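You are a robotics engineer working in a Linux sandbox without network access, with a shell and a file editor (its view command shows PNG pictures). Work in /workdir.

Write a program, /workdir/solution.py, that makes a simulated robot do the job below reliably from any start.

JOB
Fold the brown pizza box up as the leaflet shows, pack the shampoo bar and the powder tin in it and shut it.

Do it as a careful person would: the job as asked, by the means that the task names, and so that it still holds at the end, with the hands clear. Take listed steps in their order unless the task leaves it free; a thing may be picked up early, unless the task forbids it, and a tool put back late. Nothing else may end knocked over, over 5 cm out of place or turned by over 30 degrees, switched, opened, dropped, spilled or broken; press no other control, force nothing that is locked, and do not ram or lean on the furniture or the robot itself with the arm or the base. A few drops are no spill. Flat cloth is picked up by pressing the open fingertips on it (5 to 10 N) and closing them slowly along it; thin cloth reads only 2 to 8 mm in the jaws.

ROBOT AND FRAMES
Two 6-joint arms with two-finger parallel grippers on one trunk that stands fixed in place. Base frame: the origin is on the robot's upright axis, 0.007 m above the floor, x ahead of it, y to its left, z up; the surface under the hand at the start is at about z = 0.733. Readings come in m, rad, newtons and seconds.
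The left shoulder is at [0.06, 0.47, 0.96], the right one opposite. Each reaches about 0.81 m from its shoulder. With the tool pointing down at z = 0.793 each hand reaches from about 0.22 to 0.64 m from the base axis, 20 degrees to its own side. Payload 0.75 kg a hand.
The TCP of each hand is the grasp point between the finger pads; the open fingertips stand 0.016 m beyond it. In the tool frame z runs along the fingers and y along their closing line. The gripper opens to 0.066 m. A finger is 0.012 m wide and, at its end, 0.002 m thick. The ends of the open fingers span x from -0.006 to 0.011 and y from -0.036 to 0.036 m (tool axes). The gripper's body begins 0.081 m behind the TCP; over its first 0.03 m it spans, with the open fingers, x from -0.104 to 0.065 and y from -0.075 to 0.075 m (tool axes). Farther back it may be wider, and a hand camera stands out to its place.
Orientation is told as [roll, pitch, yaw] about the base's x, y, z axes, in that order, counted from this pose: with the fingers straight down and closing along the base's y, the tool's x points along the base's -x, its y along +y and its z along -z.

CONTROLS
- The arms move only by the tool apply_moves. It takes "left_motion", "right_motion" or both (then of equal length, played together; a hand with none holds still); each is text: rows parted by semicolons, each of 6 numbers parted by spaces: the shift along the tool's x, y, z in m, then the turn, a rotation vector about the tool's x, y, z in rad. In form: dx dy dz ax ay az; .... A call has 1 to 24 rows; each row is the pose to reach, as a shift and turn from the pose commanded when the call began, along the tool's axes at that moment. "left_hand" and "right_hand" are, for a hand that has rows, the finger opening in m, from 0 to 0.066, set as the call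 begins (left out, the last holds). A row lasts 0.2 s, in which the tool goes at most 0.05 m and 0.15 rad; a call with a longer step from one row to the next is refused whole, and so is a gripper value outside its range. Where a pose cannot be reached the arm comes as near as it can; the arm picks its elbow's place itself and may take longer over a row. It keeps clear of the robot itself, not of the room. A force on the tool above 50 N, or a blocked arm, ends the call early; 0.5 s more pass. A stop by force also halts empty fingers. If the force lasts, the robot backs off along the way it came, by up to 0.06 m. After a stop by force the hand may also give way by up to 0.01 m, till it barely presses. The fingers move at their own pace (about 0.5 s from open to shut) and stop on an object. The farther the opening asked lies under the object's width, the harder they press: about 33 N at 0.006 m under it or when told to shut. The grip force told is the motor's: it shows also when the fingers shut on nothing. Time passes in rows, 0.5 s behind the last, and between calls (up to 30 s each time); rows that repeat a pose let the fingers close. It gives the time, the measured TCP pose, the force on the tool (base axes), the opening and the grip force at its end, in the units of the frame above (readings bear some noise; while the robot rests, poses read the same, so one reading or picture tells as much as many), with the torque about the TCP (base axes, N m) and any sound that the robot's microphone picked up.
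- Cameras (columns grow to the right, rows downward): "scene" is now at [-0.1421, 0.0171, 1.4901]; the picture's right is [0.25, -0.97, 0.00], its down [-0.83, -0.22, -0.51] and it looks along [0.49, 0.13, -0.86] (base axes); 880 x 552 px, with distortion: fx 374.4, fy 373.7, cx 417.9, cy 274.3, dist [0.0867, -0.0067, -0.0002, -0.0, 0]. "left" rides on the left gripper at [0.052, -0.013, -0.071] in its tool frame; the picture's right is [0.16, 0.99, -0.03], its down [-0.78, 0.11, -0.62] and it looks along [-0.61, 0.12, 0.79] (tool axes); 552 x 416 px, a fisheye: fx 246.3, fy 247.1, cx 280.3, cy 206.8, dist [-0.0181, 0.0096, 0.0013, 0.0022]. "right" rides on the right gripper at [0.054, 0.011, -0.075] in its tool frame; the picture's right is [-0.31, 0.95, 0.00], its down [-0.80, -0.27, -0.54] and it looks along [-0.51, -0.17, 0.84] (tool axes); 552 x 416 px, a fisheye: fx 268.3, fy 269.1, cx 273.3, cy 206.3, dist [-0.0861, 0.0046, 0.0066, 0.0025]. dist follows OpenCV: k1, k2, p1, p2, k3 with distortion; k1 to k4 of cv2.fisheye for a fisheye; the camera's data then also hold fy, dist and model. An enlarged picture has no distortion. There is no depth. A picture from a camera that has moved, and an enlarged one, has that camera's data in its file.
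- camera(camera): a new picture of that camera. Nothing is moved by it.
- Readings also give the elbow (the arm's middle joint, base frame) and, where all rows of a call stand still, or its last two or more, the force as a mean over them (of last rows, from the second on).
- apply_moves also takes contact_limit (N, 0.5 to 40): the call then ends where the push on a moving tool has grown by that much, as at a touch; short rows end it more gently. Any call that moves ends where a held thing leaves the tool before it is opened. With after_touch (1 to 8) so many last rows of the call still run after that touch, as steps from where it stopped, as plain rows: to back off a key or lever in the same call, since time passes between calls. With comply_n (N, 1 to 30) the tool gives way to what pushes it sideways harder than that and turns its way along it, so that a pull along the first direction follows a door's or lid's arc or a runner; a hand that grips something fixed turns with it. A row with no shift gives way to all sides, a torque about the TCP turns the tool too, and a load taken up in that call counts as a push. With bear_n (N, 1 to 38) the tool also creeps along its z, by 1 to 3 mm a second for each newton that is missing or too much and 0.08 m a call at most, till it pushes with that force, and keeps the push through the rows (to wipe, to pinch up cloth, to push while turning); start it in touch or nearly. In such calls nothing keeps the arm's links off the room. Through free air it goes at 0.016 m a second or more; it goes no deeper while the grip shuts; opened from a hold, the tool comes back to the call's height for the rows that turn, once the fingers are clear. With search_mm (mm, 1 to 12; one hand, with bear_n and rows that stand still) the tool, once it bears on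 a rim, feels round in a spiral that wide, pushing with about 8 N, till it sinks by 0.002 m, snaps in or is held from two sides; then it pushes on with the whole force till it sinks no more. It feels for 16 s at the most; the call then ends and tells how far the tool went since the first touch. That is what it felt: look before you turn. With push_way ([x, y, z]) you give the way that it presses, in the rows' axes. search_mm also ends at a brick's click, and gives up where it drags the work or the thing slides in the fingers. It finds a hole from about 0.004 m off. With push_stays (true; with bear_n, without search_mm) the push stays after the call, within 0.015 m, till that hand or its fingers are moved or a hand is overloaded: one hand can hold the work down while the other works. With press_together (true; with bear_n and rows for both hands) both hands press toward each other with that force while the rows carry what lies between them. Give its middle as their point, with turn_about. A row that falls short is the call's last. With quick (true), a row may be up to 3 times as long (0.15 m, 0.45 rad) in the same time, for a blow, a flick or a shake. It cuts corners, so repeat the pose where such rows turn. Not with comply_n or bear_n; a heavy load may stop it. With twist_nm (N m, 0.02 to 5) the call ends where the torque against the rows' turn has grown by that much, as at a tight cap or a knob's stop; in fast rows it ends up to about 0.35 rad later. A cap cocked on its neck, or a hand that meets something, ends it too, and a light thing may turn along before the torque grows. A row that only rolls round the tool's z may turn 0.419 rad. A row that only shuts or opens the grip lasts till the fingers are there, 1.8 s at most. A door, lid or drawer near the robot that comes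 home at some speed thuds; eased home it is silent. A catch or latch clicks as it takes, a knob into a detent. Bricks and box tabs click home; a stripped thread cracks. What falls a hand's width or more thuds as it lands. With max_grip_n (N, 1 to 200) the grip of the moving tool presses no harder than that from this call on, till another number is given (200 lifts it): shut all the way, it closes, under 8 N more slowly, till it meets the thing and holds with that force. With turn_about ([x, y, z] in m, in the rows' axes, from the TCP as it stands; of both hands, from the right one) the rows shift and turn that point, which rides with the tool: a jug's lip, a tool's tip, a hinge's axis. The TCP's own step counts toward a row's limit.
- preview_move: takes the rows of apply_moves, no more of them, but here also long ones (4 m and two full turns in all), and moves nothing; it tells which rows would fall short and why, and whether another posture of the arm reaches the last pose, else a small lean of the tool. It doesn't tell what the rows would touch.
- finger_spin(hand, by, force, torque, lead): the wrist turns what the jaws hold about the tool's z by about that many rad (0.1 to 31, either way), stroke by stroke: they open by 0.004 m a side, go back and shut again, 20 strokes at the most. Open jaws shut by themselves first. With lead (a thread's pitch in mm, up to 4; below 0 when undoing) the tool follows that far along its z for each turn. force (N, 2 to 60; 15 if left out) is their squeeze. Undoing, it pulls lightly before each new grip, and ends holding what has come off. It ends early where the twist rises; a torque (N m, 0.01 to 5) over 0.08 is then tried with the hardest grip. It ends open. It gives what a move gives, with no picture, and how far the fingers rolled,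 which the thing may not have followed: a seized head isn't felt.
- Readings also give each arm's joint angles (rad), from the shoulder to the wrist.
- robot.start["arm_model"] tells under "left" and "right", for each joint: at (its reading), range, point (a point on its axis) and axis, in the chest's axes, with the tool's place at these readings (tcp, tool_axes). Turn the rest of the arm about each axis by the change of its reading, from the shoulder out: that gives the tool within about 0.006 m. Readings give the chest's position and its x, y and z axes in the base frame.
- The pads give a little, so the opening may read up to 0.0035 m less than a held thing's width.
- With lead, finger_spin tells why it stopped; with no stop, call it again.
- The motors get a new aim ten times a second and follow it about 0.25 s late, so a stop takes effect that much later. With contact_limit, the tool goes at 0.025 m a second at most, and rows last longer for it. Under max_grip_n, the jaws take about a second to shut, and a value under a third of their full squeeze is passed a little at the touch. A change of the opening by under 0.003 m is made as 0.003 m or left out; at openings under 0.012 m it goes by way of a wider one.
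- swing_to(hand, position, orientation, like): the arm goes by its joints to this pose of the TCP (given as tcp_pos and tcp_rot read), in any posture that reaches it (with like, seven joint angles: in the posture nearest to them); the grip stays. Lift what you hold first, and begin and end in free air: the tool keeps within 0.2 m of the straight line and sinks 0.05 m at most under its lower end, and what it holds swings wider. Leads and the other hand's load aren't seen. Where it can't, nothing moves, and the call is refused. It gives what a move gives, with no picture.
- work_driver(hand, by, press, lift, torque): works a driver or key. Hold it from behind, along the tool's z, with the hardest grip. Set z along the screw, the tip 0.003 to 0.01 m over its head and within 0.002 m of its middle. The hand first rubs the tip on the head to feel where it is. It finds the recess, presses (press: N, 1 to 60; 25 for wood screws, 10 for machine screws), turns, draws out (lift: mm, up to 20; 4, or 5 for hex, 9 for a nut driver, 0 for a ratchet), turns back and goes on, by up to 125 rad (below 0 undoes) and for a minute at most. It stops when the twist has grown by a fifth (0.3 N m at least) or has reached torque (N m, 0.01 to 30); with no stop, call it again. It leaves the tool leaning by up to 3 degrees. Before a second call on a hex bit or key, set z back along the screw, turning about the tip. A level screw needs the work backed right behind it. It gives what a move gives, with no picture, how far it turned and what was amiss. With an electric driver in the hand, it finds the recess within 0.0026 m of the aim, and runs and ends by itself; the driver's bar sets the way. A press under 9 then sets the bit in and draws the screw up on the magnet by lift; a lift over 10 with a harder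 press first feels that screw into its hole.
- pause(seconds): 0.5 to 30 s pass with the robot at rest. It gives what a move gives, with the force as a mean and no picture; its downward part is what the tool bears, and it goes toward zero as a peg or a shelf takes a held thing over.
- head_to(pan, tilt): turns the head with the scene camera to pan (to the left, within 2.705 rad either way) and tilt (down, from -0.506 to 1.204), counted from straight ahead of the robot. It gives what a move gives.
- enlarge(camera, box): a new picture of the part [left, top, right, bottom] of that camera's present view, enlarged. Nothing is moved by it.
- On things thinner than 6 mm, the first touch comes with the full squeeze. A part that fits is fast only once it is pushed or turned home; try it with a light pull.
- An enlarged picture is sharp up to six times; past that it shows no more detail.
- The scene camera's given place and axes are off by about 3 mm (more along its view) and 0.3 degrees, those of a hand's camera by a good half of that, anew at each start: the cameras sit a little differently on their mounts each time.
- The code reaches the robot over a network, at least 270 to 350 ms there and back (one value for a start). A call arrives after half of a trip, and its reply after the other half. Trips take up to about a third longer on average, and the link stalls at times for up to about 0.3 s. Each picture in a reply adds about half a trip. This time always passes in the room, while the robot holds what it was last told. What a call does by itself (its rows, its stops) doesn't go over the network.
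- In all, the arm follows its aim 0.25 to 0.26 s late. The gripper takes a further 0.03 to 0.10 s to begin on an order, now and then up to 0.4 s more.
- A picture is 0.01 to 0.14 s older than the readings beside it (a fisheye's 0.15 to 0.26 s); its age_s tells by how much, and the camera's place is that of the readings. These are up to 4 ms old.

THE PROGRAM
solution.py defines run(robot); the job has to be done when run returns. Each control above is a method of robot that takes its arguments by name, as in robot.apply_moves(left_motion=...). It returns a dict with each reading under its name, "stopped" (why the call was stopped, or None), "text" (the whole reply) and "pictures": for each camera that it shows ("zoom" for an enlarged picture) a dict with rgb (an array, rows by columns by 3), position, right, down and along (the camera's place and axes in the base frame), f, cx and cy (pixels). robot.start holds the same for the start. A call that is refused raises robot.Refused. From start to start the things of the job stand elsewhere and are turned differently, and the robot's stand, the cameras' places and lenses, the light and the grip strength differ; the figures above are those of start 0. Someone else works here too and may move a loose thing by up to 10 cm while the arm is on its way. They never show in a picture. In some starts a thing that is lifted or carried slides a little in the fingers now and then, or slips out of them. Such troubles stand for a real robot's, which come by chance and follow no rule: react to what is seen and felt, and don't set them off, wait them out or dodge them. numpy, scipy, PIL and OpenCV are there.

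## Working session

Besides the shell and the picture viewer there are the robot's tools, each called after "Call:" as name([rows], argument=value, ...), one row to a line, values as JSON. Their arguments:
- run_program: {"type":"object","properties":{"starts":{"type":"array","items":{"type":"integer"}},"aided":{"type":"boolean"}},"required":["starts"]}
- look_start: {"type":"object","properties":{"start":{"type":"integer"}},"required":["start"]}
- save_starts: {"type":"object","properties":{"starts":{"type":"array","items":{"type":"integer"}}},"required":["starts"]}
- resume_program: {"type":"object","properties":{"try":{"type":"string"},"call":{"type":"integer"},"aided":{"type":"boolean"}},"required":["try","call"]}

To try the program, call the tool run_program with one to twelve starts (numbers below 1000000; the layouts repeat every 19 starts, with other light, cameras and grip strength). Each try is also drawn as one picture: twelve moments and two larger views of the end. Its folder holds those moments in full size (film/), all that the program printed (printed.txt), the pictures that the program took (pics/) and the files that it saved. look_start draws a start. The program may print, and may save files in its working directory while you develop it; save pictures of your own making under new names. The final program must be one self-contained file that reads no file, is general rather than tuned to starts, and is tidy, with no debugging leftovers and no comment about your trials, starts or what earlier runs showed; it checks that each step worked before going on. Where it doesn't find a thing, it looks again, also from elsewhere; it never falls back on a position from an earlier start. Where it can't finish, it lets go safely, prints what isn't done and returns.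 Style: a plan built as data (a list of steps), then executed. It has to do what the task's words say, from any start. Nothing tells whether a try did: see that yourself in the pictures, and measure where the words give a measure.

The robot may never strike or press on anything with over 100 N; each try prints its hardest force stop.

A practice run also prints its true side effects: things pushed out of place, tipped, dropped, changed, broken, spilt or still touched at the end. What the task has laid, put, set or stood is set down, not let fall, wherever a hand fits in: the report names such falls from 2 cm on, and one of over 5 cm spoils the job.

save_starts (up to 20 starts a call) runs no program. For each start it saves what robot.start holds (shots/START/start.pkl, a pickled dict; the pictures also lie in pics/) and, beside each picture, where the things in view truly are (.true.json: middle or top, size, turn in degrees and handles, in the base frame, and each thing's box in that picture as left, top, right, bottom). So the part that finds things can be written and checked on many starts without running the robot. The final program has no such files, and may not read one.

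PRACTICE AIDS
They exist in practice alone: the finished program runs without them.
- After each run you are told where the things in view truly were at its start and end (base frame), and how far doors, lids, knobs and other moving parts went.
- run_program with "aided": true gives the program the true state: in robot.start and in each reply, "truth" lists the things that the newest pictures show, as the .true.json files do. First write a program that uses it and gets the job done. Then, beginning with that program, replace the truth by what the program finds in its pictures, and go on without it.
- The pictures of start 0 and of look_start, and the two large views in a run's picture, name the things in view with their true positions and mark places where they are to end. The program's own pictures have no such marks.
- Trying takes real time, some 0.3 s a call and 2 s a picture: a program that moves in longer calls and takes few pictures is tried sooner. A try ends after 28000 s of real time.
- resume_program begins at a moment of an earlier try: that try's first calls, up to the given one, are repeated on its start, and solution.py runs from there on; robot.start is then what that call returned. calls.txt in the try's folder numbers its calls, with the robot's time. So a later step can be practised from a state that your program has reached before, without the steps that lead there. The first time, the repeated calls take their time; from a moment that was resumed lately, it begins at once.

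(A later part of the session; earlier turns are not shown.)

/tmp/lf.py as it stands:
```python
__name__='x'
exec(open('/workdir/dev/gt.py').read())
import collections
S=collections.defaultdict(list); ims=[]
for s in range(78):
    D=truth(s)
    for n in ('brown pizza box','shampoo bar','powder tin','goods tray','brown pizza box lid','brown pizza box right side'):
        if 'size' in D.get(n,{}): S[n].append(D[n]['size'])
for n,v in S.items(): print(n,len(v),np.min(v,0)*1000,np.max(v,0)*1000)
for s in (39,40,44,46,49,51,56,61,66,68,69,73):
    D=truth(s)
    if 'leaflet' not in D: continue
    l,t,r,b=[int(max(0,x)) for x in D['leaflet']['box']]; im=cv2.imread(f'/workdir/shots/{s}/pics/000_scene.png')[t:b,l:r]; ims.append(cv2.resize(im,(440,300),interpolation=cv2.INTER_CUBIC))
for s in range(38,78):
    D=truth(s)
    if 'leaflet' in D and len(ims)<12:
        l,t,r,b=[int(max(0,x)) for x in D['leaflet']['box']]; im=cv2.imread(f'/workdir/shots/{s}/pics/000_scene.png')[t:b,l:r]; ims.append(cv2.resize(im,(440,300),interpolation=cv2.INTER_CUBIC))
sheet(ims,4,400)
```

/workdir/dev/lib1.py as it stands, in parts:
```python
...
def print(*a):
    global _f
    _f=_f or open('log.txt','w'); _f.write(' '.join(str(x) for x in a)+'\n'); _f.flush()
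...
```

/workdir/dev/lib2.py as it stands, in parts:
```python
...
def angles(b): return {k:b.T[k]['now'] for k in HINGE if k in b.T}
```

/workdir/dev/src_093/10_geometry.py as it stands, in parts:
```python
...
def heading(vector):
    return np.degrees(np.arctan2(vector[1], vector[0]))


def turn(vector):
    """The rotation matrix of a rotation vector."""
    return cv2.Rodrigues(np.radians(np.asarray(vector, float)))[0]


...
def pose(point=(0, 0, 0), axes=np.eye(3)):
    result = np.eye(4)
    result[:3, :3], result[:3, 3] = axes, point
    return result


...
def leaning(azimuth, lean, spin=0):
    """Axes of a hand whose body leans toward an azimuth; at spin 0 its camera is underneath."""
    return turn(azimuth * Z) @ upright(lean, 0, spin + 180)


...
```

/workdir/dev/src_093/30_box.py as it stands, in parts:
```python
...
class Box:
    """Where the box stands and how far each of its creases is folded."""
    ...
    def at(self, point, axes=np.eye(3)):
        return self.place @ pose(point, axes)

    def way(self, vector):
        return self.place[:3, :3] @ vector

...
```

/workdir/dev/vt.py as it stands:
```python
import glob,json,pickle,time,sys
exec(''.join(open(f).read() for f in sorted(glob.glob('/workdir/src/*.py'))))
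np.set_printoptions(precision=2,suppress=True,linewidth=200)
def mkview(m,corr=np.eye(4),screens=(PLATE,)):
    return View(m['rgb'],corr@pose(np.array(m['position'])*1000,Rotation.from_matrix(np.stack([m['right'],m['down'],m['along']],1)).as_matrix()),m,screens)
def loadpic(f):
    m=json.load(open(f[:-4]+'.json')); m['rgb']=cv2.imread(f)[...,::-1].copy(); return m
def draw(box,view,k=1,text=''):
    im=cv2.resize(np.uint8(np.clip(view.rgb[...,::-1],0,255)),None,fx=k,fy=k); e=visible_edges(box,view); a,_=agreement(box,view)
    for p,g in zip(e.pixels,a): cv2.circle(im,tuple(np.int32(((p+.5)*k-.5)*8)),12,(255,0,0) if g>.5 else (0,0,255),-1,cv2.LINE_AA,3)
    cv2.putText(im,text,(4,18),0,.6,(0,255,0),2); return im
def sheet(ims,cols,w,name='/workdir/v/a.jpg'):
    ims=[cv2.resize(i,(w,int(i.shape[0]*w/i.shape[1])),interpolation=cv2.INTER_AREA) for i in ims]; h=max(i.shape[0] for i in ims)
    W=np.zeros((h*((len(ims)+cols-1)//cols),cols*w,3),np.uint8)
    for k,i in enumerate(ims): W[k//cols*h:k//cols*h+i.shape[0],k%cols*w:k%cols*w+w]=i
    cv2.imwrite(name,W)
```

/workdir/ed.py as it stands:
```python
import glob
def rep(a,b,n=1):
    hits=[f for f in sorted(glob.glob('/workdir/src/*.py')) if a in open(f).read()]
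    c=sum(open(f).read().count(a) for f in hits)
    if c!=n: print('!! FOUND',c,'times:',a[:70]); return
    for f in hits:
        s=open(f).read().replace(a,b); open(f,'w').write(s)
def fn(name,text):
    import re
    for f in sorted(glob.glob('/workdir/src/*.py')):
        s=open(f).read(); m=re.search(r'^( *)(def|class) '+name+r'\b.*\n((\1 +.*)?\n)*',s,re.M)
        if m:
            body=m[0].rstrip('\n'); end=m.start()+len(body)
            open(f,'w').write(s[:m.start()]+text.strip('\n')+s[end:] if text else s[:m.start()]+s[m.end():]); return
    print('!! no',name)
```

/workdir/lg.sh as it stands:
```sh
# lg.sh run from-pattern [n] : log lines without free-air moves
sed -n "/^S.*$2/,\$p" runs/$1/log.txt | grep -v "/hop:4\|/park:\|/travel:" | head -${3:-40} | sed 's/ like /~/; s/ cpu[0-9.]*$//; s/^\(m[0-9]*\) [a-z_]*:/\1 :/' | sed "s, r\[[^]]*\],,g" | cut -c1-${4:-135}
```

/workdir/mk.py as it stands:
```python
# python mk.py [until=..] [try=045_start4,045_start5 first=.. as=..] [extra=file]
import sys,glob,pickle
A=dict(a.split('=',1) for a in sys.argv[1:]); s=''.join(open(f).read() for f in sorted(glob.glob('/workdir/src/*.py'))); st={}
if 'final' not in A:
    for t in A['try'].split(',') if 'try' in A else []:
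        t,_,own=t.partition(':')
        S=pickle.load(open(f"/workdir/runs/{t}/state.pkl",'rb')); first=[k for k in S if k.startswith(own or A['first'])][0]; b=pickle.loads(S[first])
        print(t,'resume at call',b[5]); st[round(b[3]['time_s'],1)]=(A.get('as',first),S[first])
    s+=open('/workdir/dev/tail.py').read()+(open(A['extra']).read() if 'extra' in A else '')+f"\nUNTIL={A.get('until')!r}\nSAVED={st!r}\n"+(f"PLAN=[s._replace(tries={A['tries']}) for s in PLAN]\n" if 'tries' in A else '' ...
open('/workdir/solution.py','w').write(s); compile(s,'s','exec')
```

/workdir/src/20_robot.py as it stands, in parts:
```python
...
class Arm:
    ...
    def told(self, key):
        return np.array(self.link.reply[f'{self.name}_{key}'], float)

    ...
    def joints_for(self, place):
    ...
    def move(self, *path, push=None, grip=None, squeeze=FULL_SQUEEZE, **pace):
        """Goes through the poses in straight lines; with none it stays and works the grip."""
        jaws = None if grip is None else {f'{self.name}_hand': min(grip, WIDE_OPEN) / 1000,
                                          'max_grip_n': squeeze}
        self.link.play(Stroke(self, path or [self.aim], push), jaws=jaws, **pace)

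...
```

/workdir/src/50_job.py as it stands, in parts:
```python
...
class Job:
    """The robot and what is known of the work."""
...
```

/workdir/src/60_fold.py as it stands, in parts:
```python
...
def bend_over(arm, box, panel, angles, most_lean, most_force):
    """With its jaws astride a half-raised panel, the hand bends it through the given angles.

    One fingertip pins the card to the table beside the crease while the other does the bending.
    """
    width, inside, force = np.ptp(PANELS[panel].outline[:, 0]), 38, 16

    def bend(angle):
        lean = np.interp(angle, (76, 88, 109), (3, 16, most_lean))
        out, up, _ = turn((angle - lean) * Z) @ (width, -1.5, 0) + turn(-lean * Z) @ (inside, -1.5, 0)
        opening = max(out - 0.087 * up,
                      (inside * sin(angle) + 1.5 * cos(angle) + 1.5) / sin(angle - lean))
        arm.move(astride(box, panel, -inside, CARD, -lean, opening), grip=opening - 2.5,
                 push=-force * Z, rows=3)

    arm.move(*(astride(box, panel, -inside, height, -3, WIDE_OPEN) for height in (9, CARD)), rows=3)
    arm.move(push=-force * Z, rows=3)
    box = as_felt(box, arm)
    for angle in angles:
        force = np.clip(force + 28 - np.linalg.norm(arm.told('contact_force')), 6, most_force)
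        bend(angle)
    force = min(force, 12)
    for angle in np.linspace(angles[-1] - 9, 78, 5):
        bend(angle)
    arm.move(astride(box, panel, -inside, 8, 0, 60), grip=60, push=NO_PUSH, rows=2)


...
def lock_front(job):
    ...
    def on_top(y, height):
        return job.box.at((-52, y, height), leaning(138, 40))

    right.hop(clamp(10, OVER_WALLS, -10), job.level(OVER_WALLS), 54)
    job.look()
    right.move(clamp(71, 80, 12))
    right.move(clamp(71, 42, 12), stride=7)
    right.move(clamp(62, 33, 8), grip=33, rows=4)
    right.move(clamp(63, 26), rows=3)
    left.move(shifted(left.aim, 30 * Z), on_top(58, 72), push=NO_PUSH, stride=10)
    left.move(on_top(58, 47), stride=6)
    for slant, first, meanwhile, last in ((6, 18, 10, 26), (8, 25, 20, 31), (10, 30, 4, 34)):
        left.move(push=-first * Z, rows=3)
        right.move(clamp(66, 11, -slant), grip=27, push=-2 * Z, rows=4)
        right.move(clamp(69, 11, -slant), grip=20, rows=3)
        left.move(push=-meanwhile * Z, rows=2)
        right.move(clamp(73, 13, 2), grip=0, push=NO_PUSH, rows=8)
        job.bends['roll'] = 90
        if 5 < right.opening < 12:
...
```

Call:
resume_program(try="094_start115", call=398, aided=true)

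```text
start 115: the program ran to its end; ended at 860 s after 58 calls; force stops 0; side effects: none; picture: runs/096_start115/film.png
truly, at the start (base frame, m): brown pizza box middle [0.339, -0.315, 0.747], turned 152.0 degrees; shampoo bar middle [0.501, -0.033, 0.759], turned 137.0 degrees; brown pizza box inside top [0.338, -0.317, 0.749], turned 152.0 degrees; powder tin middle [0.408, -0.048, 0.759], turned 92.0 degrees; brown pizza box back wall middle [0.292, -0.404, 0.747], turned to -0.0 degrees (shut 90.0, open 0.0); brown pizza box right back ear middle [0.199, -0.355, 0.747], turned to 0.0 degrees (shut 90.0, open 0.0); brown pizza box left back ear middle [0.386, -0.453, 0.747], turned to 0.0 degrees (shut 90.0, open 0.0); brown pizza box right side middle [0.246, -0.266, 0.747], turned to -0.0 degrees (shut 90.0, open 0.0); brown pizza box left side middle [0.433, -0.364, 0.747], turned to -0.0 degrees (shut 90.0, open 0.0); brown pizza box lid middle [0.248, -0.489, 0.747], turned to 0.0 degrees (shut 90.0, open 0.0); brown pizza box front wall middle [0.386, -0.226, 0.747], turned to -0.0 degrees (shut 90.0, open 0.0); brown pizza box right lid wing middle [0.162, -0.447, 0.747], turned to 0.0 degrees (shut 90.0, open 0.0); brown pizza box left lid wing middle [0.331, -0.536, 0.747], turned to 0.0 degrees (shut 90.0, open 0.0); brown pizza box wall top middle [0.399, -0.202, 0.747], turned to -0.0 degrees (shut 90.0, open 0.0); brown pizza box right front ear middle [0.293, -0.175, 0.747], turned to -0.0 degrees (shut 90.0, open 0.0); brown pizza box left front ear middle [0.48, -0.273, 0.747], turned to -0.0 degrees (shut 90.0, open 0.0)
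truly, at the end (base frame, m): brown pizza box middle [0.352, -0.204, 0.747], turned 152.0 degrees; shampoo bar middle [0.502, -0.032, 0.759], turned 137.0 degrees; brown pizza box inside top [0.351, -0.205, 0.749], turned 152.0 degrees; powder tin middle [0.408, -0.046, 0.759], turned 92.0 degrees; brown pizza box left lid wing middle [0.341, -0.425, 0.747], turned to 0.1 degrees (shut 90.0, open 0.0); brown pizza box lid flap middle [0.215, -0.457, 0.747], turned to 0.1 degrees (shut 90.0, open 0.0); brown pizza box lid middle [0.259, -0.377, 0.747], turned to -0.0 degrees (shut 90.0, open 0.0); brown pizza box left back ear middle [0.363, -0.298, 0.772], turned to 80.5 degrees (shut 90.0, open 0.0); brown pizza box back wall middle [0.304, -0.293, 0.747], turned to 0.0 degrees (shut 90.0, open 0.0); brown pizza box right lid wing middle [0.173, -0.334, 0.747], turned to 0.3 degrees (shut 90.0, open 0.0); brown pizza box right back ear middle [0.266, -0.246, 0.772], turned to 79.5 degrees (shut 90.0, open 0.0); brown pizza box left side middle [0.424, -0.243, 0.772], turned to 88.9 degrees (shut 90.0, open 0.0); leaflet middle [0.645, -0.35, 0.879], turned -111.0 degrees; brown pizza box right side middle [0.279, -0.165, 0.772], turned to 88.9 degrees (shut 90.0, open 0.0); brown pizza box wall top middle [0.386, -0.139, 0.796], turned to 84.5 degrees (shut 90.0, open 0.0); brown pizza box left front ear middle [0.433, -0.164, 0.772], turned to 89.6 degrees (shut 90.0, open 0.0)
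truly, parts that move: brown pizza box back wall turns from 90 (shut) to 0 (open) degrees: -0 at the start, -2.6 to 0.7 on the way, 0 at the end; brown pizza box right back ear turns from 90 (shut) to 0 (open) degrees: 0 at the start, -12.3 to 153.5 on the way, 79.5 at the end; brown pizza box left back ear turns from 90 (shut) to 0 (open) degrees: 0 at the start, -23.3 to 155.3 on the way, 80.5 at the end; brown pizza box right side turns from 90 (shut) to 0 (open) degrees: -0 at the start, -0 to 140.6 on the way, 88.9 at the end; brown pizza box left side turns from 90 (shut) to 0 (open) degrees: -0 at the start, -0 to 143.5 on the way, 88.9 at the end; brown pizza box lid turns from 90 (shut) to 0 (open) degrees: 0 at the start, -0.1 to 1 on the way, -0 at the end; brown pizza box front wall turns from 90 (shut) to 0 (open) degrees: -0 at the start, -2.8 to 90.7 on the way, 89.4 at the end; brown pizza box right lid wing turns from 90 (shut) to 0 (open) degrees: 0 at the start, 0 to 0.4 on the way, 0.3 at the end
```

Call:
resume_program(try="094_start110", call=383, aided=true)

```text
start 110: the program ran to its end; ended at 857 s after 56 calls; force stops 0; side effects: none; picture: runs/097_start110/film.png
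truly, at the start (base frame, m): brown pizza box middle [0.413, -0.088, 0.733], turned -178.0 degrees; shampoo bar middle [0.457, 0.24, 0.745], turned 7.0 degrees; brown pizza box inside top [0.413, -0.089, 0.734], turned -178.0 degrees; powder tin middle [0.378, 0.234, 0.746], turned 151.0 degrees; brown pizza box right side middle [0.308, -0.091, 0.733], turned to -0.0 degrees (shut 90.0, open 0.0); goods tray middle [0.425, 0.244, 0.737], turned 74.0 degrees; brown pizza box right front ear middle [0.304, 0.011, 0.733], turned to -0.0 degrees (shut 90.0, open 0.0); brown pizza box right back ear middle [0.311, -0.191, 0.733], turned to 0.0 degrees (shut 90.0, open 0.0); brown pizza box front wall middle [0.41, 0.013, 0.733], turned to -0.0 degrees (shut 90.0, open 0.0); brown pizza box back wall middle [0.417, -0.188, 0.733], turned to -0.0 degrees (shut 90.0, open 0.0); brown pizza box wall top middle [0.409, 0.04, 0.733], turned to -0.0 degrees (shut 90.0, open 0.0); brown pizza box inner wall middle [0.408, 0.067, 0.733], turned to 0.0 degrees (shut 90.0, open 0.0); brown pizza box left side middle [0.519, -0.084, 0.733], turned to -0.0 degrees (shut 90.0, open 0.0); brown pizza box left front ear middle [0.515, 0.018, 0.733], turned to -0.0 degrees (shut 90.0, open 0.0); brown pizza box right lid wing middle [0.325, -0.29, 0.733], turned to 0.0 degrees (shut 90.0, open 0.0); brown pizza box left back ear middle [0.522, -0.184, 0.733], turned to 0.0 degrees (shut 90.0, open 0.0)
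truly, at the end (base frame, m): brown pizza box middle [0.381, -0.19, 0.733], turned 179.0 degrees; shampoo bar middle [0.457, 0.24, 0.745], turned 7.0 degrees; brown pizza box inside top [0.381, -0.192, 0.735], turned 179.0 degrees; powder tin middle [0.378, 0.234, 0.746], turned 151.0 degrees; brown pizza box lid flap middle [0.375, -0.477, 0.733], turned to 0.1 degrees (shut 90.0, open 0.0); brown pizza box right lid wing middle [0.281, -0.387, 0.733], turned to 0.2 degrees (shut 90.0, open 0.0); brown pizza box lid middle [0.377, -0.386, 0.733], turned to 0.0 degrees (shut 90.0, open 0.0); brown pizza box left lid wing middle [0.472, -0.391, 0.733], turned to 0.1 degrees (shut 90.0, open 0.0); brown pizza box right back ear middle [0.324, -0.267, 0.757], turned to 80.0 degrees (shut 90.0, open 0.0); brown pizza box back wall middle [0.379, -0.291, 0.733], turned to 0.0 degrees (shut 90.0, open 0.0); brown pizza box left back ear middle [0.434, -0.269, 0.757], turned to 80.5 degrees (shut 90.0, open 0.0); laundry tub middle [0.597, 0.442, 0.774], turned -90.0 degrees; checked towel middle [0.619, 0.464, 0.764], its own corners [[0.514, 0.451, 0.736], [0.584, 0.367, 0.742], [0.75, 0.558, 0.817], [0.548, 0.433, 0.803]], 18% lying open; goods tray middle [0.425, 0.244, 0.737], turned 74.0 degrees; brown pizza box right side middle [0.299, -0.188, 0.757], turned to 89.8 degrees (shut 90.0, open 0.0); brown pizza box left side middle [0.463, -0.192, 0.757], turned to 89.8 degrees (shut 90.0, open 0.0)
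truly, parts that move: brown pizza box right side turns from 90 (shut) to 0 (open) degrees: -0 at the start, -0 to 141.8 on the way, 89.8 at the end; brown pizza box right front ear turns from 90 (shut) to 0 (open) degrees: -0 at the start, -17.4 to 149 on the way, 89.6 at the end; brown pizza box right back ear turns from 90 (shut) to 0 (open) degrees: 0 at the start, -17.4 to 153.7 on the way, 80 at the end; brown pizza box front wall turns from 90 (shut) to 0 (open) degrees: -0 at the start, -3 to 90.7 on the way, 89.4 at the end; brown pizza box back wall turns from 90 (shut) to 0 (open) degrees: -0 at the start, -2.7 to 1 on the way, 0 at the end; brown pizza box wall top turns from 90 (shut) to 0 (open) degrees: -0 at the start, -0 to 98.3 on the way, 94.9 at the end; brown pizza box inner wall turns from 90 (shut) to 0 (open) degrees: 0 at the start, 0 to 110.2 on the way, 84.2 at the end; brown pizza box left side turns from 90 (shut) to 0 (open) degrees: -0 at the start, -0 to 146.4 on the way, 89.8 at the end
```

Call:
resume_program(try="094_start114", call=372, aided=true)

```text
start 114: the program ran to its end; ended at 875 s after 69 calls; force stops 0; side effects: none; picture: runs/098_start114/film.png
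truly, at the start (base frame, m): brown pizza box middle [0.433, -0.113, 0.735], turned 139.0 degrees; shampoo bar middle [0.553, 0.135, 0.748], turned -179.0 degrees; brown pizza box inside top [0.432, -0.115, 0.736], turned 139.0 degrees; powder tin middle [0.465, 0.15, 0.747], turned 108.0 degrees; brown pizza box back wall middle [0.366, -0.189, 0.735], turned to -0.0 degrees (shut 90.0, open 0.0); brown pizza box right back ear middle [0.287, -0.119, 0.735], turned to 0.0 degrees (shut 90.0, open 0.0); brown pizza box right side middle [0.354, -0.043, 0.735], turned to -0.0 degrees (shut 90.0, open 0.0); brown pizza box left back ear middle [0.445, -0.258, 0.735], turned to 0.0 degrees (shut 90.0, open 0.0); brown pizza box left side middle [0.512, -0.184, 0.735], turned to -0.0 degrees (shut 90.0, open 0.0); brown pizza box lid middle [0.303, -0.26, 0.735], turned to 0.0 degrees (shut 90.0, open 0.0); brown pizza box front wall middle [0.5, -0.038, 0.735], turned to -0.0 degrees (shut 90.0, open 0.0); brown pizza box right lid wing middle [0.229, -0.2, 0.735], turned to 0.0 degrees (shut 90.0, open 0.0); brown pizza box left lid wing middle [0.372, -0.326, 0.735], turned to 0.0 degrees (shut 90.0, open 0.0); brown pizza box wall top middle [0.518, -0.017, 0.735], turned to -0.0 degrees (shut 90.0, open 0.0); brown pizza box right front ear middle [0.422, 0.033, 0.735], turned to -0.0 degrees (shut 90.0, open 0.0); brown pizza box left front ear middle [0.58, -0.107, 0.735], turned to -0.0 degrees (shut 90.0, open 0.0)
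truly, at the end (base frame, m): brown pizza box middle [0.345, -0.152, 0.735], turned 164.0 degrees; shampoo bar middle [0.553, 0.135, 0.748], turned -179.0 degrees; brown pizza box inside top [0.344, -0.153, 0.736], turned 164.0 degrees; powder tin middle [0.465, 0.15, 0.747], turned 108.0 degrees; brown pizza box lid flap middle [0.264, -0.427, 0.735], turned to 0.2 degrees (shut 90.0, open 0.0); brown pizza box left lid wing middle [0.38, -0.37, 0.735], turned to 0.1 degrees (shut 90.0, open 0.0); brown pizza box lid middle [0.29, -0.34, 0.735], turned to -0.0 degrees (shut 90.0, open 0.0); brown pizza box right lid wing middle [0.197, -0.316, 0.735], turned to 0.1 degrees (shut 90.0, open 0.0); brown pizza box left back ear middle [0.376, -0.242, 0.759], turned to 80.6 degrees (shut 90.0, open 0.0); brown pizza box back wall middle [0.317, -0.248, 0.735], turned to 0.0 degrees (shut 90.0, open 0.0); brown pizza box right back ear middle [0.27, -0.211, 0.759], turned to 79.6 degrees (shut 90.0, open 0.0); brown pizza box left side middle [0.424, -0.175, 0.759], turned to 88.8 degrees (shut 90.0, open 0.0)
truly, parts that move: brown pizza box back wall turns from 90 (shut) to 0 (open) degrees: -0 at the start, -2.9 to 0.7 on the way, 0 at the end; brown pizza box right back ear turns from 90 (shut) to 0 (open) degrees: 0 at the start, -21.2 to 153.4 on the way, 79.6 at the end; brown pizza box right side turns from 90 (shut) to 0 (open) degrees: -0 at the start, -0 to 142.9 on the way, 88.7 at the end; brown pizza box left back ear turns from 90 (shut) to 0 (open) degrees: 0 at the start, -24.4 to 155.5 on the way, 80.6 at the end; brown pizza box left side turns from 90 (shut) to 0 (open) degrees: -0 at the start, -0 to 145.3 on the way, 88.8 at the end; brown pizza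 box lid turns from 90 (shut) to 0 (open) degrees: 0 at the start, -0.2 to 1.2 on the way, -0 at the end; brown pizza box front wall turns from 90 (shut) to 0 (open) degrees: -0 at the start, -2.9 to 90.8 on the way, 89.5 at the end; brown pizza box right lid wing turns from 90 (shut) to 0 (open) degrees: 0 at the start, 0 to 0.1 on the way, 0.1 at the end
Trying to roll and lock the front wall: the left hand did not get where it was sent.
```

```bash
cd /workdir; python dev/lf.py 096 097 098; f(){ sed 's/ like /~/; s/ cpu[0-9.]*$//' | sed "s, r\[[^]]*\],,g" | cut -c1-${1:-150}; }; for d in runs/09[678]_*; do echo $d; grep "turn_over:29\|roll_front:10\|lock_front:1[5-8]" $d/log.txt | f; done
```

```text
096_start115 fw82 t94 r52 ez-0 | R y65 z32 fw88 t97 i35 sl40 | L y60 z49 | y66 z36 sl44 yaw-10  click@29/12
097_start110 fw87 t97 r53 ez1 | R y71 z39 fw87 t98 i28 sl33 | L y59 z45 | y61 z42 sl41 yaw0  click@29/12
098_start114 fw89 t97 r52 ez1 | R y70 z40 fw89 t98 i26 sl33 | L y58 z48 | y68 z30 sl43 yaw-14  click@29/17
runs/096_start115
m424 roll_front:7/turn_over:29 l [-46 50.2 56.8] e[9 6.4 1 ] w0.0 F[-2 12 6] ns=86 nfe=90 roll=45 top=84
m425 roll_front:7/turn_over:29 l [-45.9 45.2 48.1] e[9.1 7.4 2.3] w0.0 F[-2 12 9] ns=90 nfe=94 fw=82 roll=52 top=94
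m426 roll_front:10/leave_wall:1 r [84.6 -11.3 13.8] e[3.1 1.7 0.8] w44.3 F[-2 0 -4] box[369 -222 747 170]
m427 roll_front:10/leave_wall:2 r [83.7 -12.1 81.1] e[2.2 0.9 1.1] w44.3 F[-1 1 -4] nfe=92
m431 lock_front:15 r [44.9 70.5 77.7] e[-0.1 -0.5 -2.3] w54.3 F[-9 -8 0] top=94
m432 lock_front:16 r [46.5 71.1 42 ] e[1.5 0.1 -0 ] w54.3 F[2 3 4] top=94
m433 lock_front:17 r [46.4 67.7 40.3] e[1.4 5.7 7.3] w34.0 F[7 7 4] fw=84 roll=59 top=87
m434 lock_front:18 r [48.5 64.8 31.5] e[3.5 1.8 5.5] w33.5 F[6 6 2] fw=88 roll=66 top=97
runs/097_start110
m409 roll_front:7/turn_over:29 l [-50.4 45.4 54.6] e[4.6 1.6 -1.2] w0.0 F[-3 9 4] ns=88 roll=46 top=86
m410 roll_front:7/turn_over:29 l [-52.2 39.4 43.5] e[2.8 1.6 -2.3] w0.0 F[-3 10 4] ns=91 nfe=94 fw=87 roll=53 top=96
m411 roll_front:10/leave_wall:1 r [81.7 -12.6 13.9] e[0.2 0.4 0.9] w43.8 F[0 -2 -4] nfe=90
m412 roll_front:10/leave_wall:2 r [81.8 -12.4 80.4] e[0.3 0.6 0.4] w43.8 F[-1 0 -4]
m416 lock_front:15 r [43.4 73.1 79.1] e[-1.6 2.1 -0.9] w53.7 F[-11 -9 1] top=97
m417 lock_front:16 r [45.3 72.9 42.8] e[0.3 1.9 0.8] w53.7 F[2 2 3] top=97
m418 lock_front:17 r [46.2 69.8 42.1] e[1.2 7.8 9.1] w32.7 F[6 10 3] roll=56 top=98 box[384 -191 733 -178]
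m419 lock_front:18 r [46.4 71 39.4] e[1.4 8 13.4] w32.7 F[5 8 8] roll=63 top=98
runs/098_start114
m398 roll_front:7/turn_over:29 l [-50.5 48.6 52.9] e[4.5 4.8 -2.9] w0.0 F[-2 7 5] ns=88 roll=47 top=88
m399 roll_front:7/turn_over:29 l [-54.1 40.5 43.4] e[0.9 2.7 -2.4] w0.0 F[-4 10 5] ns=91 nfe=95 fw=89 roll=52 top=97
m400 roll_front:10/leave_wall:1 r [83.1 -10.9 13.3] e[1.6 2.1 0.3] w43.7 F[-1 -1 -4]
m401 roll_front:10/leave_wall:2 r [83 -11.4 78.7] e[1.5 1.6 -1.3] w43.7 F[-1 -1 -4]
m405 lock_front:15 r [46.8 71.4 78.2] e[1.8 0.4 -1.8] w53.7 F[-12 -9 0] nfe=93 top=97
m406 lock_front:16 r [47.4 70.9 42.8] e[2.4 -0.1 0.8] w53.7 F[2 2 2] top=97
m407 lock_front:17 r [47.8 68.3 41.9] e[2.8 6.3 8.9] w32.8 F[8 10 4] roll=55 top=98 box[373 -189 735 176]
m408 lock_front:18 r [47.8 69.6 40 ] e[2.8 6.6 14 ] w32.8 F[6 7 9] roll=62 top=98
```

```bash
cd /workdir && cat > dev/e35.py <<'E'
import sys; sys.path.insert(0,'/workdir')
from ed import *
rep("job.box.at((-52, y, height), leaning(138, 40))","job.box.at((-52, y, height), leaning(140, 48))")
rep("left.move(on_top(58, 47), stride=6)","left.move(on_top(58, 49), stride=6)")
E
python dev/e35.py; python mk.py try=094_start115,094_start110,094_start114,095_start124 "first=roll and lock" "until=raise the back" >/dev/null
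```

```text
(no output)
```

Call:
resume_program(try="094_start115", call=398, aided=true)

```text
start 115: the program ran to its end; ended at 860 s after 58 calls; force stops 0; side effects: none; picture: runs/099_start115/film.png
truly, at the start (base frame, m): brown pizza box middle [0.339, -0.315, 0.747], turned 152.0 degrees; shampoo bar middle [0.501, -0.033, 0.759], turned 137.0 degrees; brown pizza box inside top [0.338, -0.317, 0.749], turned 152.0 degrees; powder tin middle [0.408, -0.048, 0.759], turned 92.0 degrees; brown pizza box back wall middle [0.292, -0.404, 0.747], turned to -0.0 degrees (shut 90.0, open 0.0); brown pizza box right back ear middle [0.199, -0.355, 0.747], turned to 0.0 degrees (shut 90.0, open 0.0); brown pizza box left back ear middle [0.386, -0.453, 0.747], turned to 0.0 degrees (shut 90.0, open 0.0); brown pizza box right side middle [0.246, -0.266, 0.747], turned to -0.0 degrees (shut 90.0, open 0.0); brown pizza box left side middle [0.433, -0.364, 0.747], turned to -0.0 degrees (shut 90.0, open 0.0); brown pizza box lid middle [0.248, -0.489, 0.747], turned to 0.0 degrees (shut 90.0, open 0.0); brown pizza box front wall middle [0.386, -0.226, 0.747], turned to -0.0 degrees (shut 90.0, open 0.0); brown pizza box right lid wing middle [0.162, -0.447, 0.747], turned to 0.0 degrees (shut 90.0, open 0.0); brown pizza box left lid wing middle [0.331, -0.536, 0.747], turned to 0.0 degrees (shut 90.0, open 0.0); brown pizza box wall top middle [0.399, -0.202, 0.747], turned to -0.0 degrees (shut 90.0, open 0.0); brown pizza box right front ear middle [0.293, -0.175, 0.747], turned to -0.0 degrees (shut 90.0, open 0.0); brown pizza box left front ear middle [0.48, -0.273, 0.747], turned to -0.0 degrees (shut 90.0, open 0.0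)
truly, at the end (base frame, m): brown pizza box middle [0.363, -0.218, 0.747], turned 166.0 degrees; shampoo bar middle [0.502, -0.032, 0.759], turned 137.0 degrees; brown pizza box inside top [0.363, -0.22, 0.749], turned 166.0 degrees; powder tin middle [0.408, -0.046, 0.759], turned 92.0 degrees; brown pizza box lid flap middle [0.294, -0.497, 0.747], turned to 0.0 degrees (shut 90.0, open 0.0); brown pizza box lid middle [0.316, -0.409, 0.747], turned to 0.0 degrees (shut 90.0, open 0.0); brown pizza box left lid wing middle [0.408, -0.435, 0.747], turned to 0.1 degrees (shut 90.0, open 0.0); brown pizza box right lid wing middle [0.223, -0.389, 0.747], turned to 0.3 degrees (shut 90.0, open 0.0); brown pizza box left back ear middle [0.398, -0.307, 0.771], turned to 80.6 degrees (shut 90.0, open 0.0); brown pizza box right back ear middle [0.291, -0.281, 0.771], turned to 79.7 degrees (shut 90.0, open 0.0); brown pizza box back wall middle [0.339, -0.316, 0.747], turned to 0.0 degrees (shut 90.0, open 0.0); brown pizza box left side middle [0.442, -0.238, 0.772], turned to 89.8 degrees (shut 90.0, open 0.0); brown pizza box right side middle [0.284, -0.199, 0.772], turned to 89.8 degrees (shut 90.0, open 0.0); leaflet middle [0.645, -0.35, 0.879], turned -111.0 degrees; brown pizza box wall top middle [0.381, -0.147, 0.795], turned to 95.0 degrees (shut 90.0, open 0.0); brown pizza box inner wall middle [0.38, -0.151, 0.771], turned to 84.1 degrees (shut 90.0, open 0.0)
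truly, parts that move: brown pizza box back wall turns from 90 (shut) to 0 (open) degrees: -0 at the start, -0.9 to 0.4 on the way, 0 at the end; brown pizza box right back ear turns from 90 (shut) to 0 (open) degrees: 0 at the start, 0 to 79.9 on the way, 79.7 at the end; brown pizza box left back ear turns from 90 (shut) to 0 (open) degrees: 0 at the start, 0 to 80.9 on the way, 80.6 at the end; brown pizza box right side turns from 90 (shut) to 0 (open) degrees: -0 at the start, -0 to 90.2 on the way, 89.8 at the end; brown pizza box left side turns from 90 (shut) to 0 (open) degrees: -0 at the start, -0 to 90.2 on the way, 89.8 at the end; brown pizza box lid turns from 90 (shut) to 0 (open) degrees: 0 at the start, 0 to 0 on the way, 0 at the end; brown pizza box front wall turns from 90 (shut) to 0 (open) degrees: -0 at the start, -0 to 90.7 on the way, 89.4 at the end; brown pizza box right lid wing turns from 90 (shut) to 0 (open) degrees: 0 at the start, 0 to 0.3 on the way, 0.3 at the end
```

Call:
resume_program(try="094_start114", call=372, aided=true)

```text
start 114: the program ran to its end; ended at 857 s after 58 calls; force stops 0; side effects: none; picture: runs/100_start114/film.png
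truly, at the start (base frame, m): brown pizza box middle [0.433, -0.113, 0.735], turned 139.0 degrees; shampoo bar middle [0.553, 0.135, 0.748], turned -179.0 degrees; brown pizza box inside top [0.432, -0.115, 0.736], turned 139.0 degrees; powder tin middle [0.465, 0.15, 0.747], turned 108.0 degrees; brown pizza box back wall middle [0.366, -0.189, 0.735], turned to -0.0 degrees (shut 90.0, open 0.0); brown pizza box right back ear middle [0.287, -0.119, 0.735], turned to 0.0 degrees (shut 90.0, open 0.0); brown pizza box right side middle [0.354, -0.043, 0.735], turned to -0.0 degrees (shut 90.0, open 0.0); brown pizza box left back ear middle [0.445, -0.258, 0.735], turned to 0.0 degrees (shut 90.0, open 0.0); brown pizza box left side middle [0.512, -0.184, 0.735], turned to -0.0 degrees (shut 90.0, open 0.0); brown pizza box lid middle [0.303, -0.26, 0.735], turned to 0.0 degrees (shut 90.0, open 0.0); brown pizza box front wall middle [0.5, -0.038, 0.735], turned to -0.0 degrees (shut 90.0, open 0.0); brown pizza box right lid wing middle [0.229, -0.2, 0.735], turned to 0.0 degrees (shut 90.0, open 0.0); brown pizza box left lid wing middle [0.372, -0.326, 0.735], turned to 0.0 degrees (shut 90.0, open 0.0); brown pizza box wall top middle [0.518, -0.017, 0.735], turned to -0.0 degrees (shut 90.0, open 0.0); brown pizza box right front ear middle [0.422, 0.033, 0.735], turned to -0.0 degrees (shut 90.0, open 0.0); brown pizza box left front ear middle [0.58, -0.107, 0.735], turned to -0.0 degrees (shut 90.0, open 0.0)
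truly, at the end (base frame, m): brown pizza box middle [0.37, -0.186, 0.735], turned 178.0 degrees; shampoo bar middle [0.553, 0.135, 0.748], turned -179.0 degrees; brown pizza box inside top [0.37, -0.187, 0.736], turned 178.0 degrees; powder tin middle [0.465, 0.15, 0.747], turned 108.0 degrees; brown pizza box lid flap middle [0.359, -0.473, 0.735], turned to 0.2 degrees (shut 90.0, open 0.0); brown pizza box right lid wing middle [0.267, -0.381, 0.735], turned to 0.1 degrees (shut 90.0, open 0.0); brown pizza box lid middle [0.362, -0.382, 0.735], turned to 0.0 degrees (shut 90.0, open 0.0); brown pizza box left lid wing middle [0.457, -0.389, 0.735], turned to 0.1 degrees (shut 90.0, open 0.0); brown pizza box right back ear middle [0.312, -0.261, 0.759], turned to 80.0 degrees (shut 90.0, open 0.0); brown pizza box back wall middle [0.366, -0.286, 0.735], turned to -0.0 degrees (shut 90.0, open 0.0); brown pizza box left back ear middle [0.422, -0.265, 0.759], turned to 81.0 degrees (shut 90.0, open 0.0); brown pizza box right side middle [0.288, -0.183, 0.759], turned to 89.8 degrees (shut 90.0, open 0.0); brown pizza box left side middle [0.451, -0.189, 0.759], turned to 89.8 degrees (shut 90.0, open 0.0)
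truly, parts that move: brown pizza box back wall turns from 90 (shut) to 0 (open) degrees: -0 at the start, -1 to 0.2 on the way, -0 at the end; brown pizza box right back ear turns from 90 (shut) to 0 (open) degrees: 0 at the start, 0 to 80.2 on the way, 80 at the end; brown pizza box right side turns from 90 (shut) to 0 (open) degrees: -0 at the start, -0 to 90.7 on the way, 89.8 at the end; brown pizza box left back ear turns from 90 (shut) to 0 (open) degrees: 0 at the start, 0 to 81.2 on the way, 81 at the end; brown pizza box left side turns from 90 (shut) to 0 (open) degrees: -0 at the start, -0 to 90.5 on the way, 89.8 at the end; brown pizza box lid turns from 90 (shut) to 0 (open) degrees: 0 at the start, -0.1 to 0 on the way, 0 at the end; brown pizza box front wall turns from 90 (shut) to 0 (open) degrees: -0 at the start, -0 to 90.8 on the way, 89.4 at the end; brown pizza box right lid wing turns from 90 (shut) to 0 (open) degrees: 0 at the start, 0 to 0.1 on the way, 0.1 at the end
```

```bash
cd /workdir; python dev/lf.py 099 100; f(){ sed 's/ like /~/; s/ cpu[0-9.]*$//' | sed "s, r\[[^]]*\],,g" | cut -c1-${1:-150}; }; for d in runs/099_* runs/100_*; do echo $d; grep "lock_front:\(19\|2\|3[0-4]\)" $d/log.txt | f; done
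```

```text
099_start115 fw83 t94 r52 ez-1 | R y66 z34 fw87 t91 i39 sl37 | L y61 z48 | y63 z45 sl37 yaw-4  click@29/13
100_start114 fw90 t97 r52 ez-0 | R y67 z35 fw90 t98 i28 sl36 | L y58 z50 | y60 z44 sl36 yaw0  click@29/13
runs/099_start115
m435 lock_front:19 l [-52.4 60.7 68.4] e[-0.4 2.7 -3.6] w0.0 F[2 -11 -5] top=91
m436 lock_front:20 l [-53.1 61.4 47.9] e[-1.1 3.4 -1.1] w0.0 F[0 5 4] top=91
m437 lock_front:22 l [-54.1 63.4 44.6] e[-2.1 5.4 -4.4] w0.0 F[1 -3 18] top=97 box[365 -218 747 166]
m438 lock_front:23 r [49.7 69.1 26.7] e[4.7 3.1 15.7] w25.9 F[-4 -2 3] roll=75 top=97 STOP stopped in row 3 (right hand): the held thing left the tool
m439 lock_front:23/renew_push:4 l [-54.1 63.6 44.5] e[-2.1 5.6 -4.5] w0.0 F[1 0 18] top=97
m440 lock_front:23 r [49.6 70 21 ] e[4.6 4 10 ] w26.2 F[5 4 5] roll=78 top=97
m441 lock_front:24 r [49.5 70.3 21 ] e[4.5 1.3 10 ] w23.0 F[-7 -7 14] roll=80 top=96 box[363 -218 747 166]
m442 lock_front:25 l [-54 63.5 44.5] e[-2 5.5 -4.5] w0.0 F[0 -2 4] top=95
m443 lock_front:26 r [49.1 75.4 20.3] e[4.1 2.4 7.3] w8.4 F[-5 -5 6] ns=88 fw=90 roll=90 top=72
m444 lock_front:29 r [49.1 75.9 18.7] e[4.1 2.9 6.7] w9.2 F[5 4 12] top=81 HEARD click, click
m445 lock_front:30 l [-55.5 62.6 45.7] e[-3.5 4.6 -3.3] w0.0 F[2 -3 22] top=91
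m446 lock_front:33/leave_wall:1 r [46.2 73.5 14.3] e[1.2 0.5 2.3] w44.0 F[0 1 -4] top=92
m447 lock_front:33/leave_wall:2 r [44.7 71.5 80.2] e[-0.3 -1.5 0.2] w44.0 F[-1 0 -4] top=93
m448 lock_front:34 l [-55.5 63.2 45.3] e[-3.5 5.2 -3.7] w0.0 F[0 -3 28] top=95
runs/100_start114
m409 lock_front:19 l [-50.6 58 72.5] e[1.4 0 0.5] w0.0 F[5 -11 -3] top=98
m410 lock_front:20 l [-51.1 57.6 49.7] e[0.9 -0.4 0.7] w0.0 F[-2 8 4] top=98
m411 lock_front:22 l [-51.6 59.8 44 ] e[0.4 1.8 -5 ] w0.0 F[4 -11 15] top=97
m412 lock_front:23 r [50.1 68 24.5] e[5.1 2 13.5] w25.7 F[-2 -3 1] roll=75 top=97 STOP stopped in row 3 (right hand): the held thing left the tool; th
m413 lock_front:23/renew_push:4 l [-52.6 60.5 44.1] e[-0.6 2.5 -4.9] w0.0 F[4 -9 13] top=97
m414 lock_front:23 r [49.3 69.6 20.7] e[4.3 3.6 9.7] w25.5 F[5 4 4] roll=77 top=97
m415 lock_front:24 r [49.5 70.2 20.5] e[4.5 1.2 9.5] w22.7 F[-7 -8 10] top=96 box[371 -186 735 178]
m416 lock_front:25 l [-53.3 61.1 44 ] e[-1.3 3.1 -5 ] w0.0 F[0 0 0] roll=79 top=95
m417 lock_front:26 r [49 74.7 20.5] e[4 1.7 7.5] w8.3 F[-8 -8 7] fs=88 ns=88 roll=90 top=71 box[371 -188 736 178]
m418 lock_front:29 r [49 74.6 19.3] e[4 1.6 7.3] w9.0 F[5 3 13] top=81 HEARD click, click
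m419 lock_front:30 l [-54.8 60.3 44.2] e[-2.8 2.3 -4.8] w0.0 F[0 0 25] top=92
m420 lock_front:33/leave_wall:1 r [47.5 73.9 14.8] e[2.5 0.9 2.8] w44.0 F[6 6 -4] top=94
m421 lock_front:33/leave_wall:2 r [46.6 72.5 77.7] e[1.6 -0.5 -2.3] w44.0 F[-1 -1 -4] top=95
m422 lock_front:34 l [-54.9 60.1 43.9] e[-2.9 2.1 -5.1] w0.0 F[2 -8 26] top=95 box[371 -186 735 178]
```

```bash
cd /workdir; cat > /tmp/k.py <<'E'
exec(open('/workdir/dev/vt.py').read())
class R: start=pickle.load(open(glob.glob('/workdir/shots/*/start.pkl')[0],'rb'))
job=Job(R); L=job.left
for name,f in (('138,40',lambda h:leaning(138,40)),('140,48',lambda h:leaning(140,48)),('141-h/2',lambda h:leaning(141-h/2,48))):
    print(name)
    for h in (-14,-7,3,10):
        out=[]
        for x,y in itertools.product((357,392),(-163,-188,-225)):
            b=Box(pose((x,y,740),turn(h*Z))); j=L.joints_for(b.at((-52,58,49),f(h)))
            out.append(f'{j[3]:5.2f},{j[4]:.2f}')
        print(f'{h:4d}',' | '.join(out))
E
python /tmp/k.py; diff -r src dev/src_093 | grep -c '^[<>]'
```

```text
138,40
 -14 -0.52,0.27 | -0.45,0.33 | -0.37,0.45 | -0.33,0.28 | -0.30,0.36 | -0.26,0.48
  -7 -0.73,0.36 | -0.64,0.43 | -0.53,0.55 | -0.60,0.36 | -0.52,0.43 | -0.43,0.56
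   3 -0.82,0.54 | -0.73,0.60 | -0.62,0.73 | -0.74,0.52 | -0.67,0.60 | -0.56,0.74
  10 -0.81,0.67 | -0.74,0.75 | -0.64,0.89 | -0.76,0.66 | -0.69,0.74 | -0.59,0.91
140,48
 -14 -1.56,0.19 | -1.25,0.22 | -0.89,0.29 | -1.35,0.15 | -1.00,0.19 | -0.69,0.28
  -7 -1.40,0.33 | -1.21,0.36 | -0.96,0.43 | -1.30,0.29 | -1.10,0.32 | -0.85,0.41
   3 -1.22,0.53 | -1.10,0.57 | -0.94,0.65 | -1.18,0.49 | -1.05,0.53 | -0.88,0.63
  10 -1.12,0.67 | -1.03,0.72 | -0.89,0.82 | -1.09,0.64 | -0.99,0.69 | -0.85,0.81
141-h/2
 -14 -1.40,0.33 | -1.22,0.36 | -0.97,0.43 | -1.31,0.29 | -1.10,0.33 | -0.86,0.41
  -7 -1.33,0.41 | -1.18,0.44 | -0.97,0.51 | -1.26,0.36 | -1.10,0.41 | -0.88,0.49
   3 -1.23,0.52 | -1.11,0.56 | -0.94,0.64 | -1.18,0.48 | -1.05,0.52 | -0.88,0.62
  10 -1.16,0.60 | -1.06,0.64 | -0.91,0.74 | -1.13,0.56 | -1.02,0.61 | -0.86,0.72
106
```

```bash
cd /workdir && cat > dev/e36.py <<'E'
import sys; sys.path.insert(0,'/workdir')
from ed import *
rep("leaning(140, 48))","leaning(141 - heading(job.box.way(X)) / 2, 48))")
rep('''    for angle in angles:
        force = np.clip(force + 28 - np.linalg.norm(arm.told('contact_force')), 6, most_force)
        bend(angle)
    force = min(force, 12)
    for angle in np.linspace(angles[-1] - 9, 78, 5):
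        bend(angle)
''','''    try:
        for reached in angles:
            force = np.clip(force + 28 - np.linalg.norm(arm.told('contact_force')), 6, most_force)
            bend(reached)
    finally:
        force = min(force, 12)
        for angle in np.linspace(reached - 9, 78, 5):
            bend(angle)
''')
rep('''    One fingertip pins the card to the table beside the crease while the other does the bending.
''','''    One fingertip pins the card to the table beside the crease while the other does the bending.
    The hand always goes back the way it came, lest the panel jam between its fingers.
''')
E
python dev/e36.py; python mk.py extra=dev/x_chaos.py
```

```text
(no output)
```

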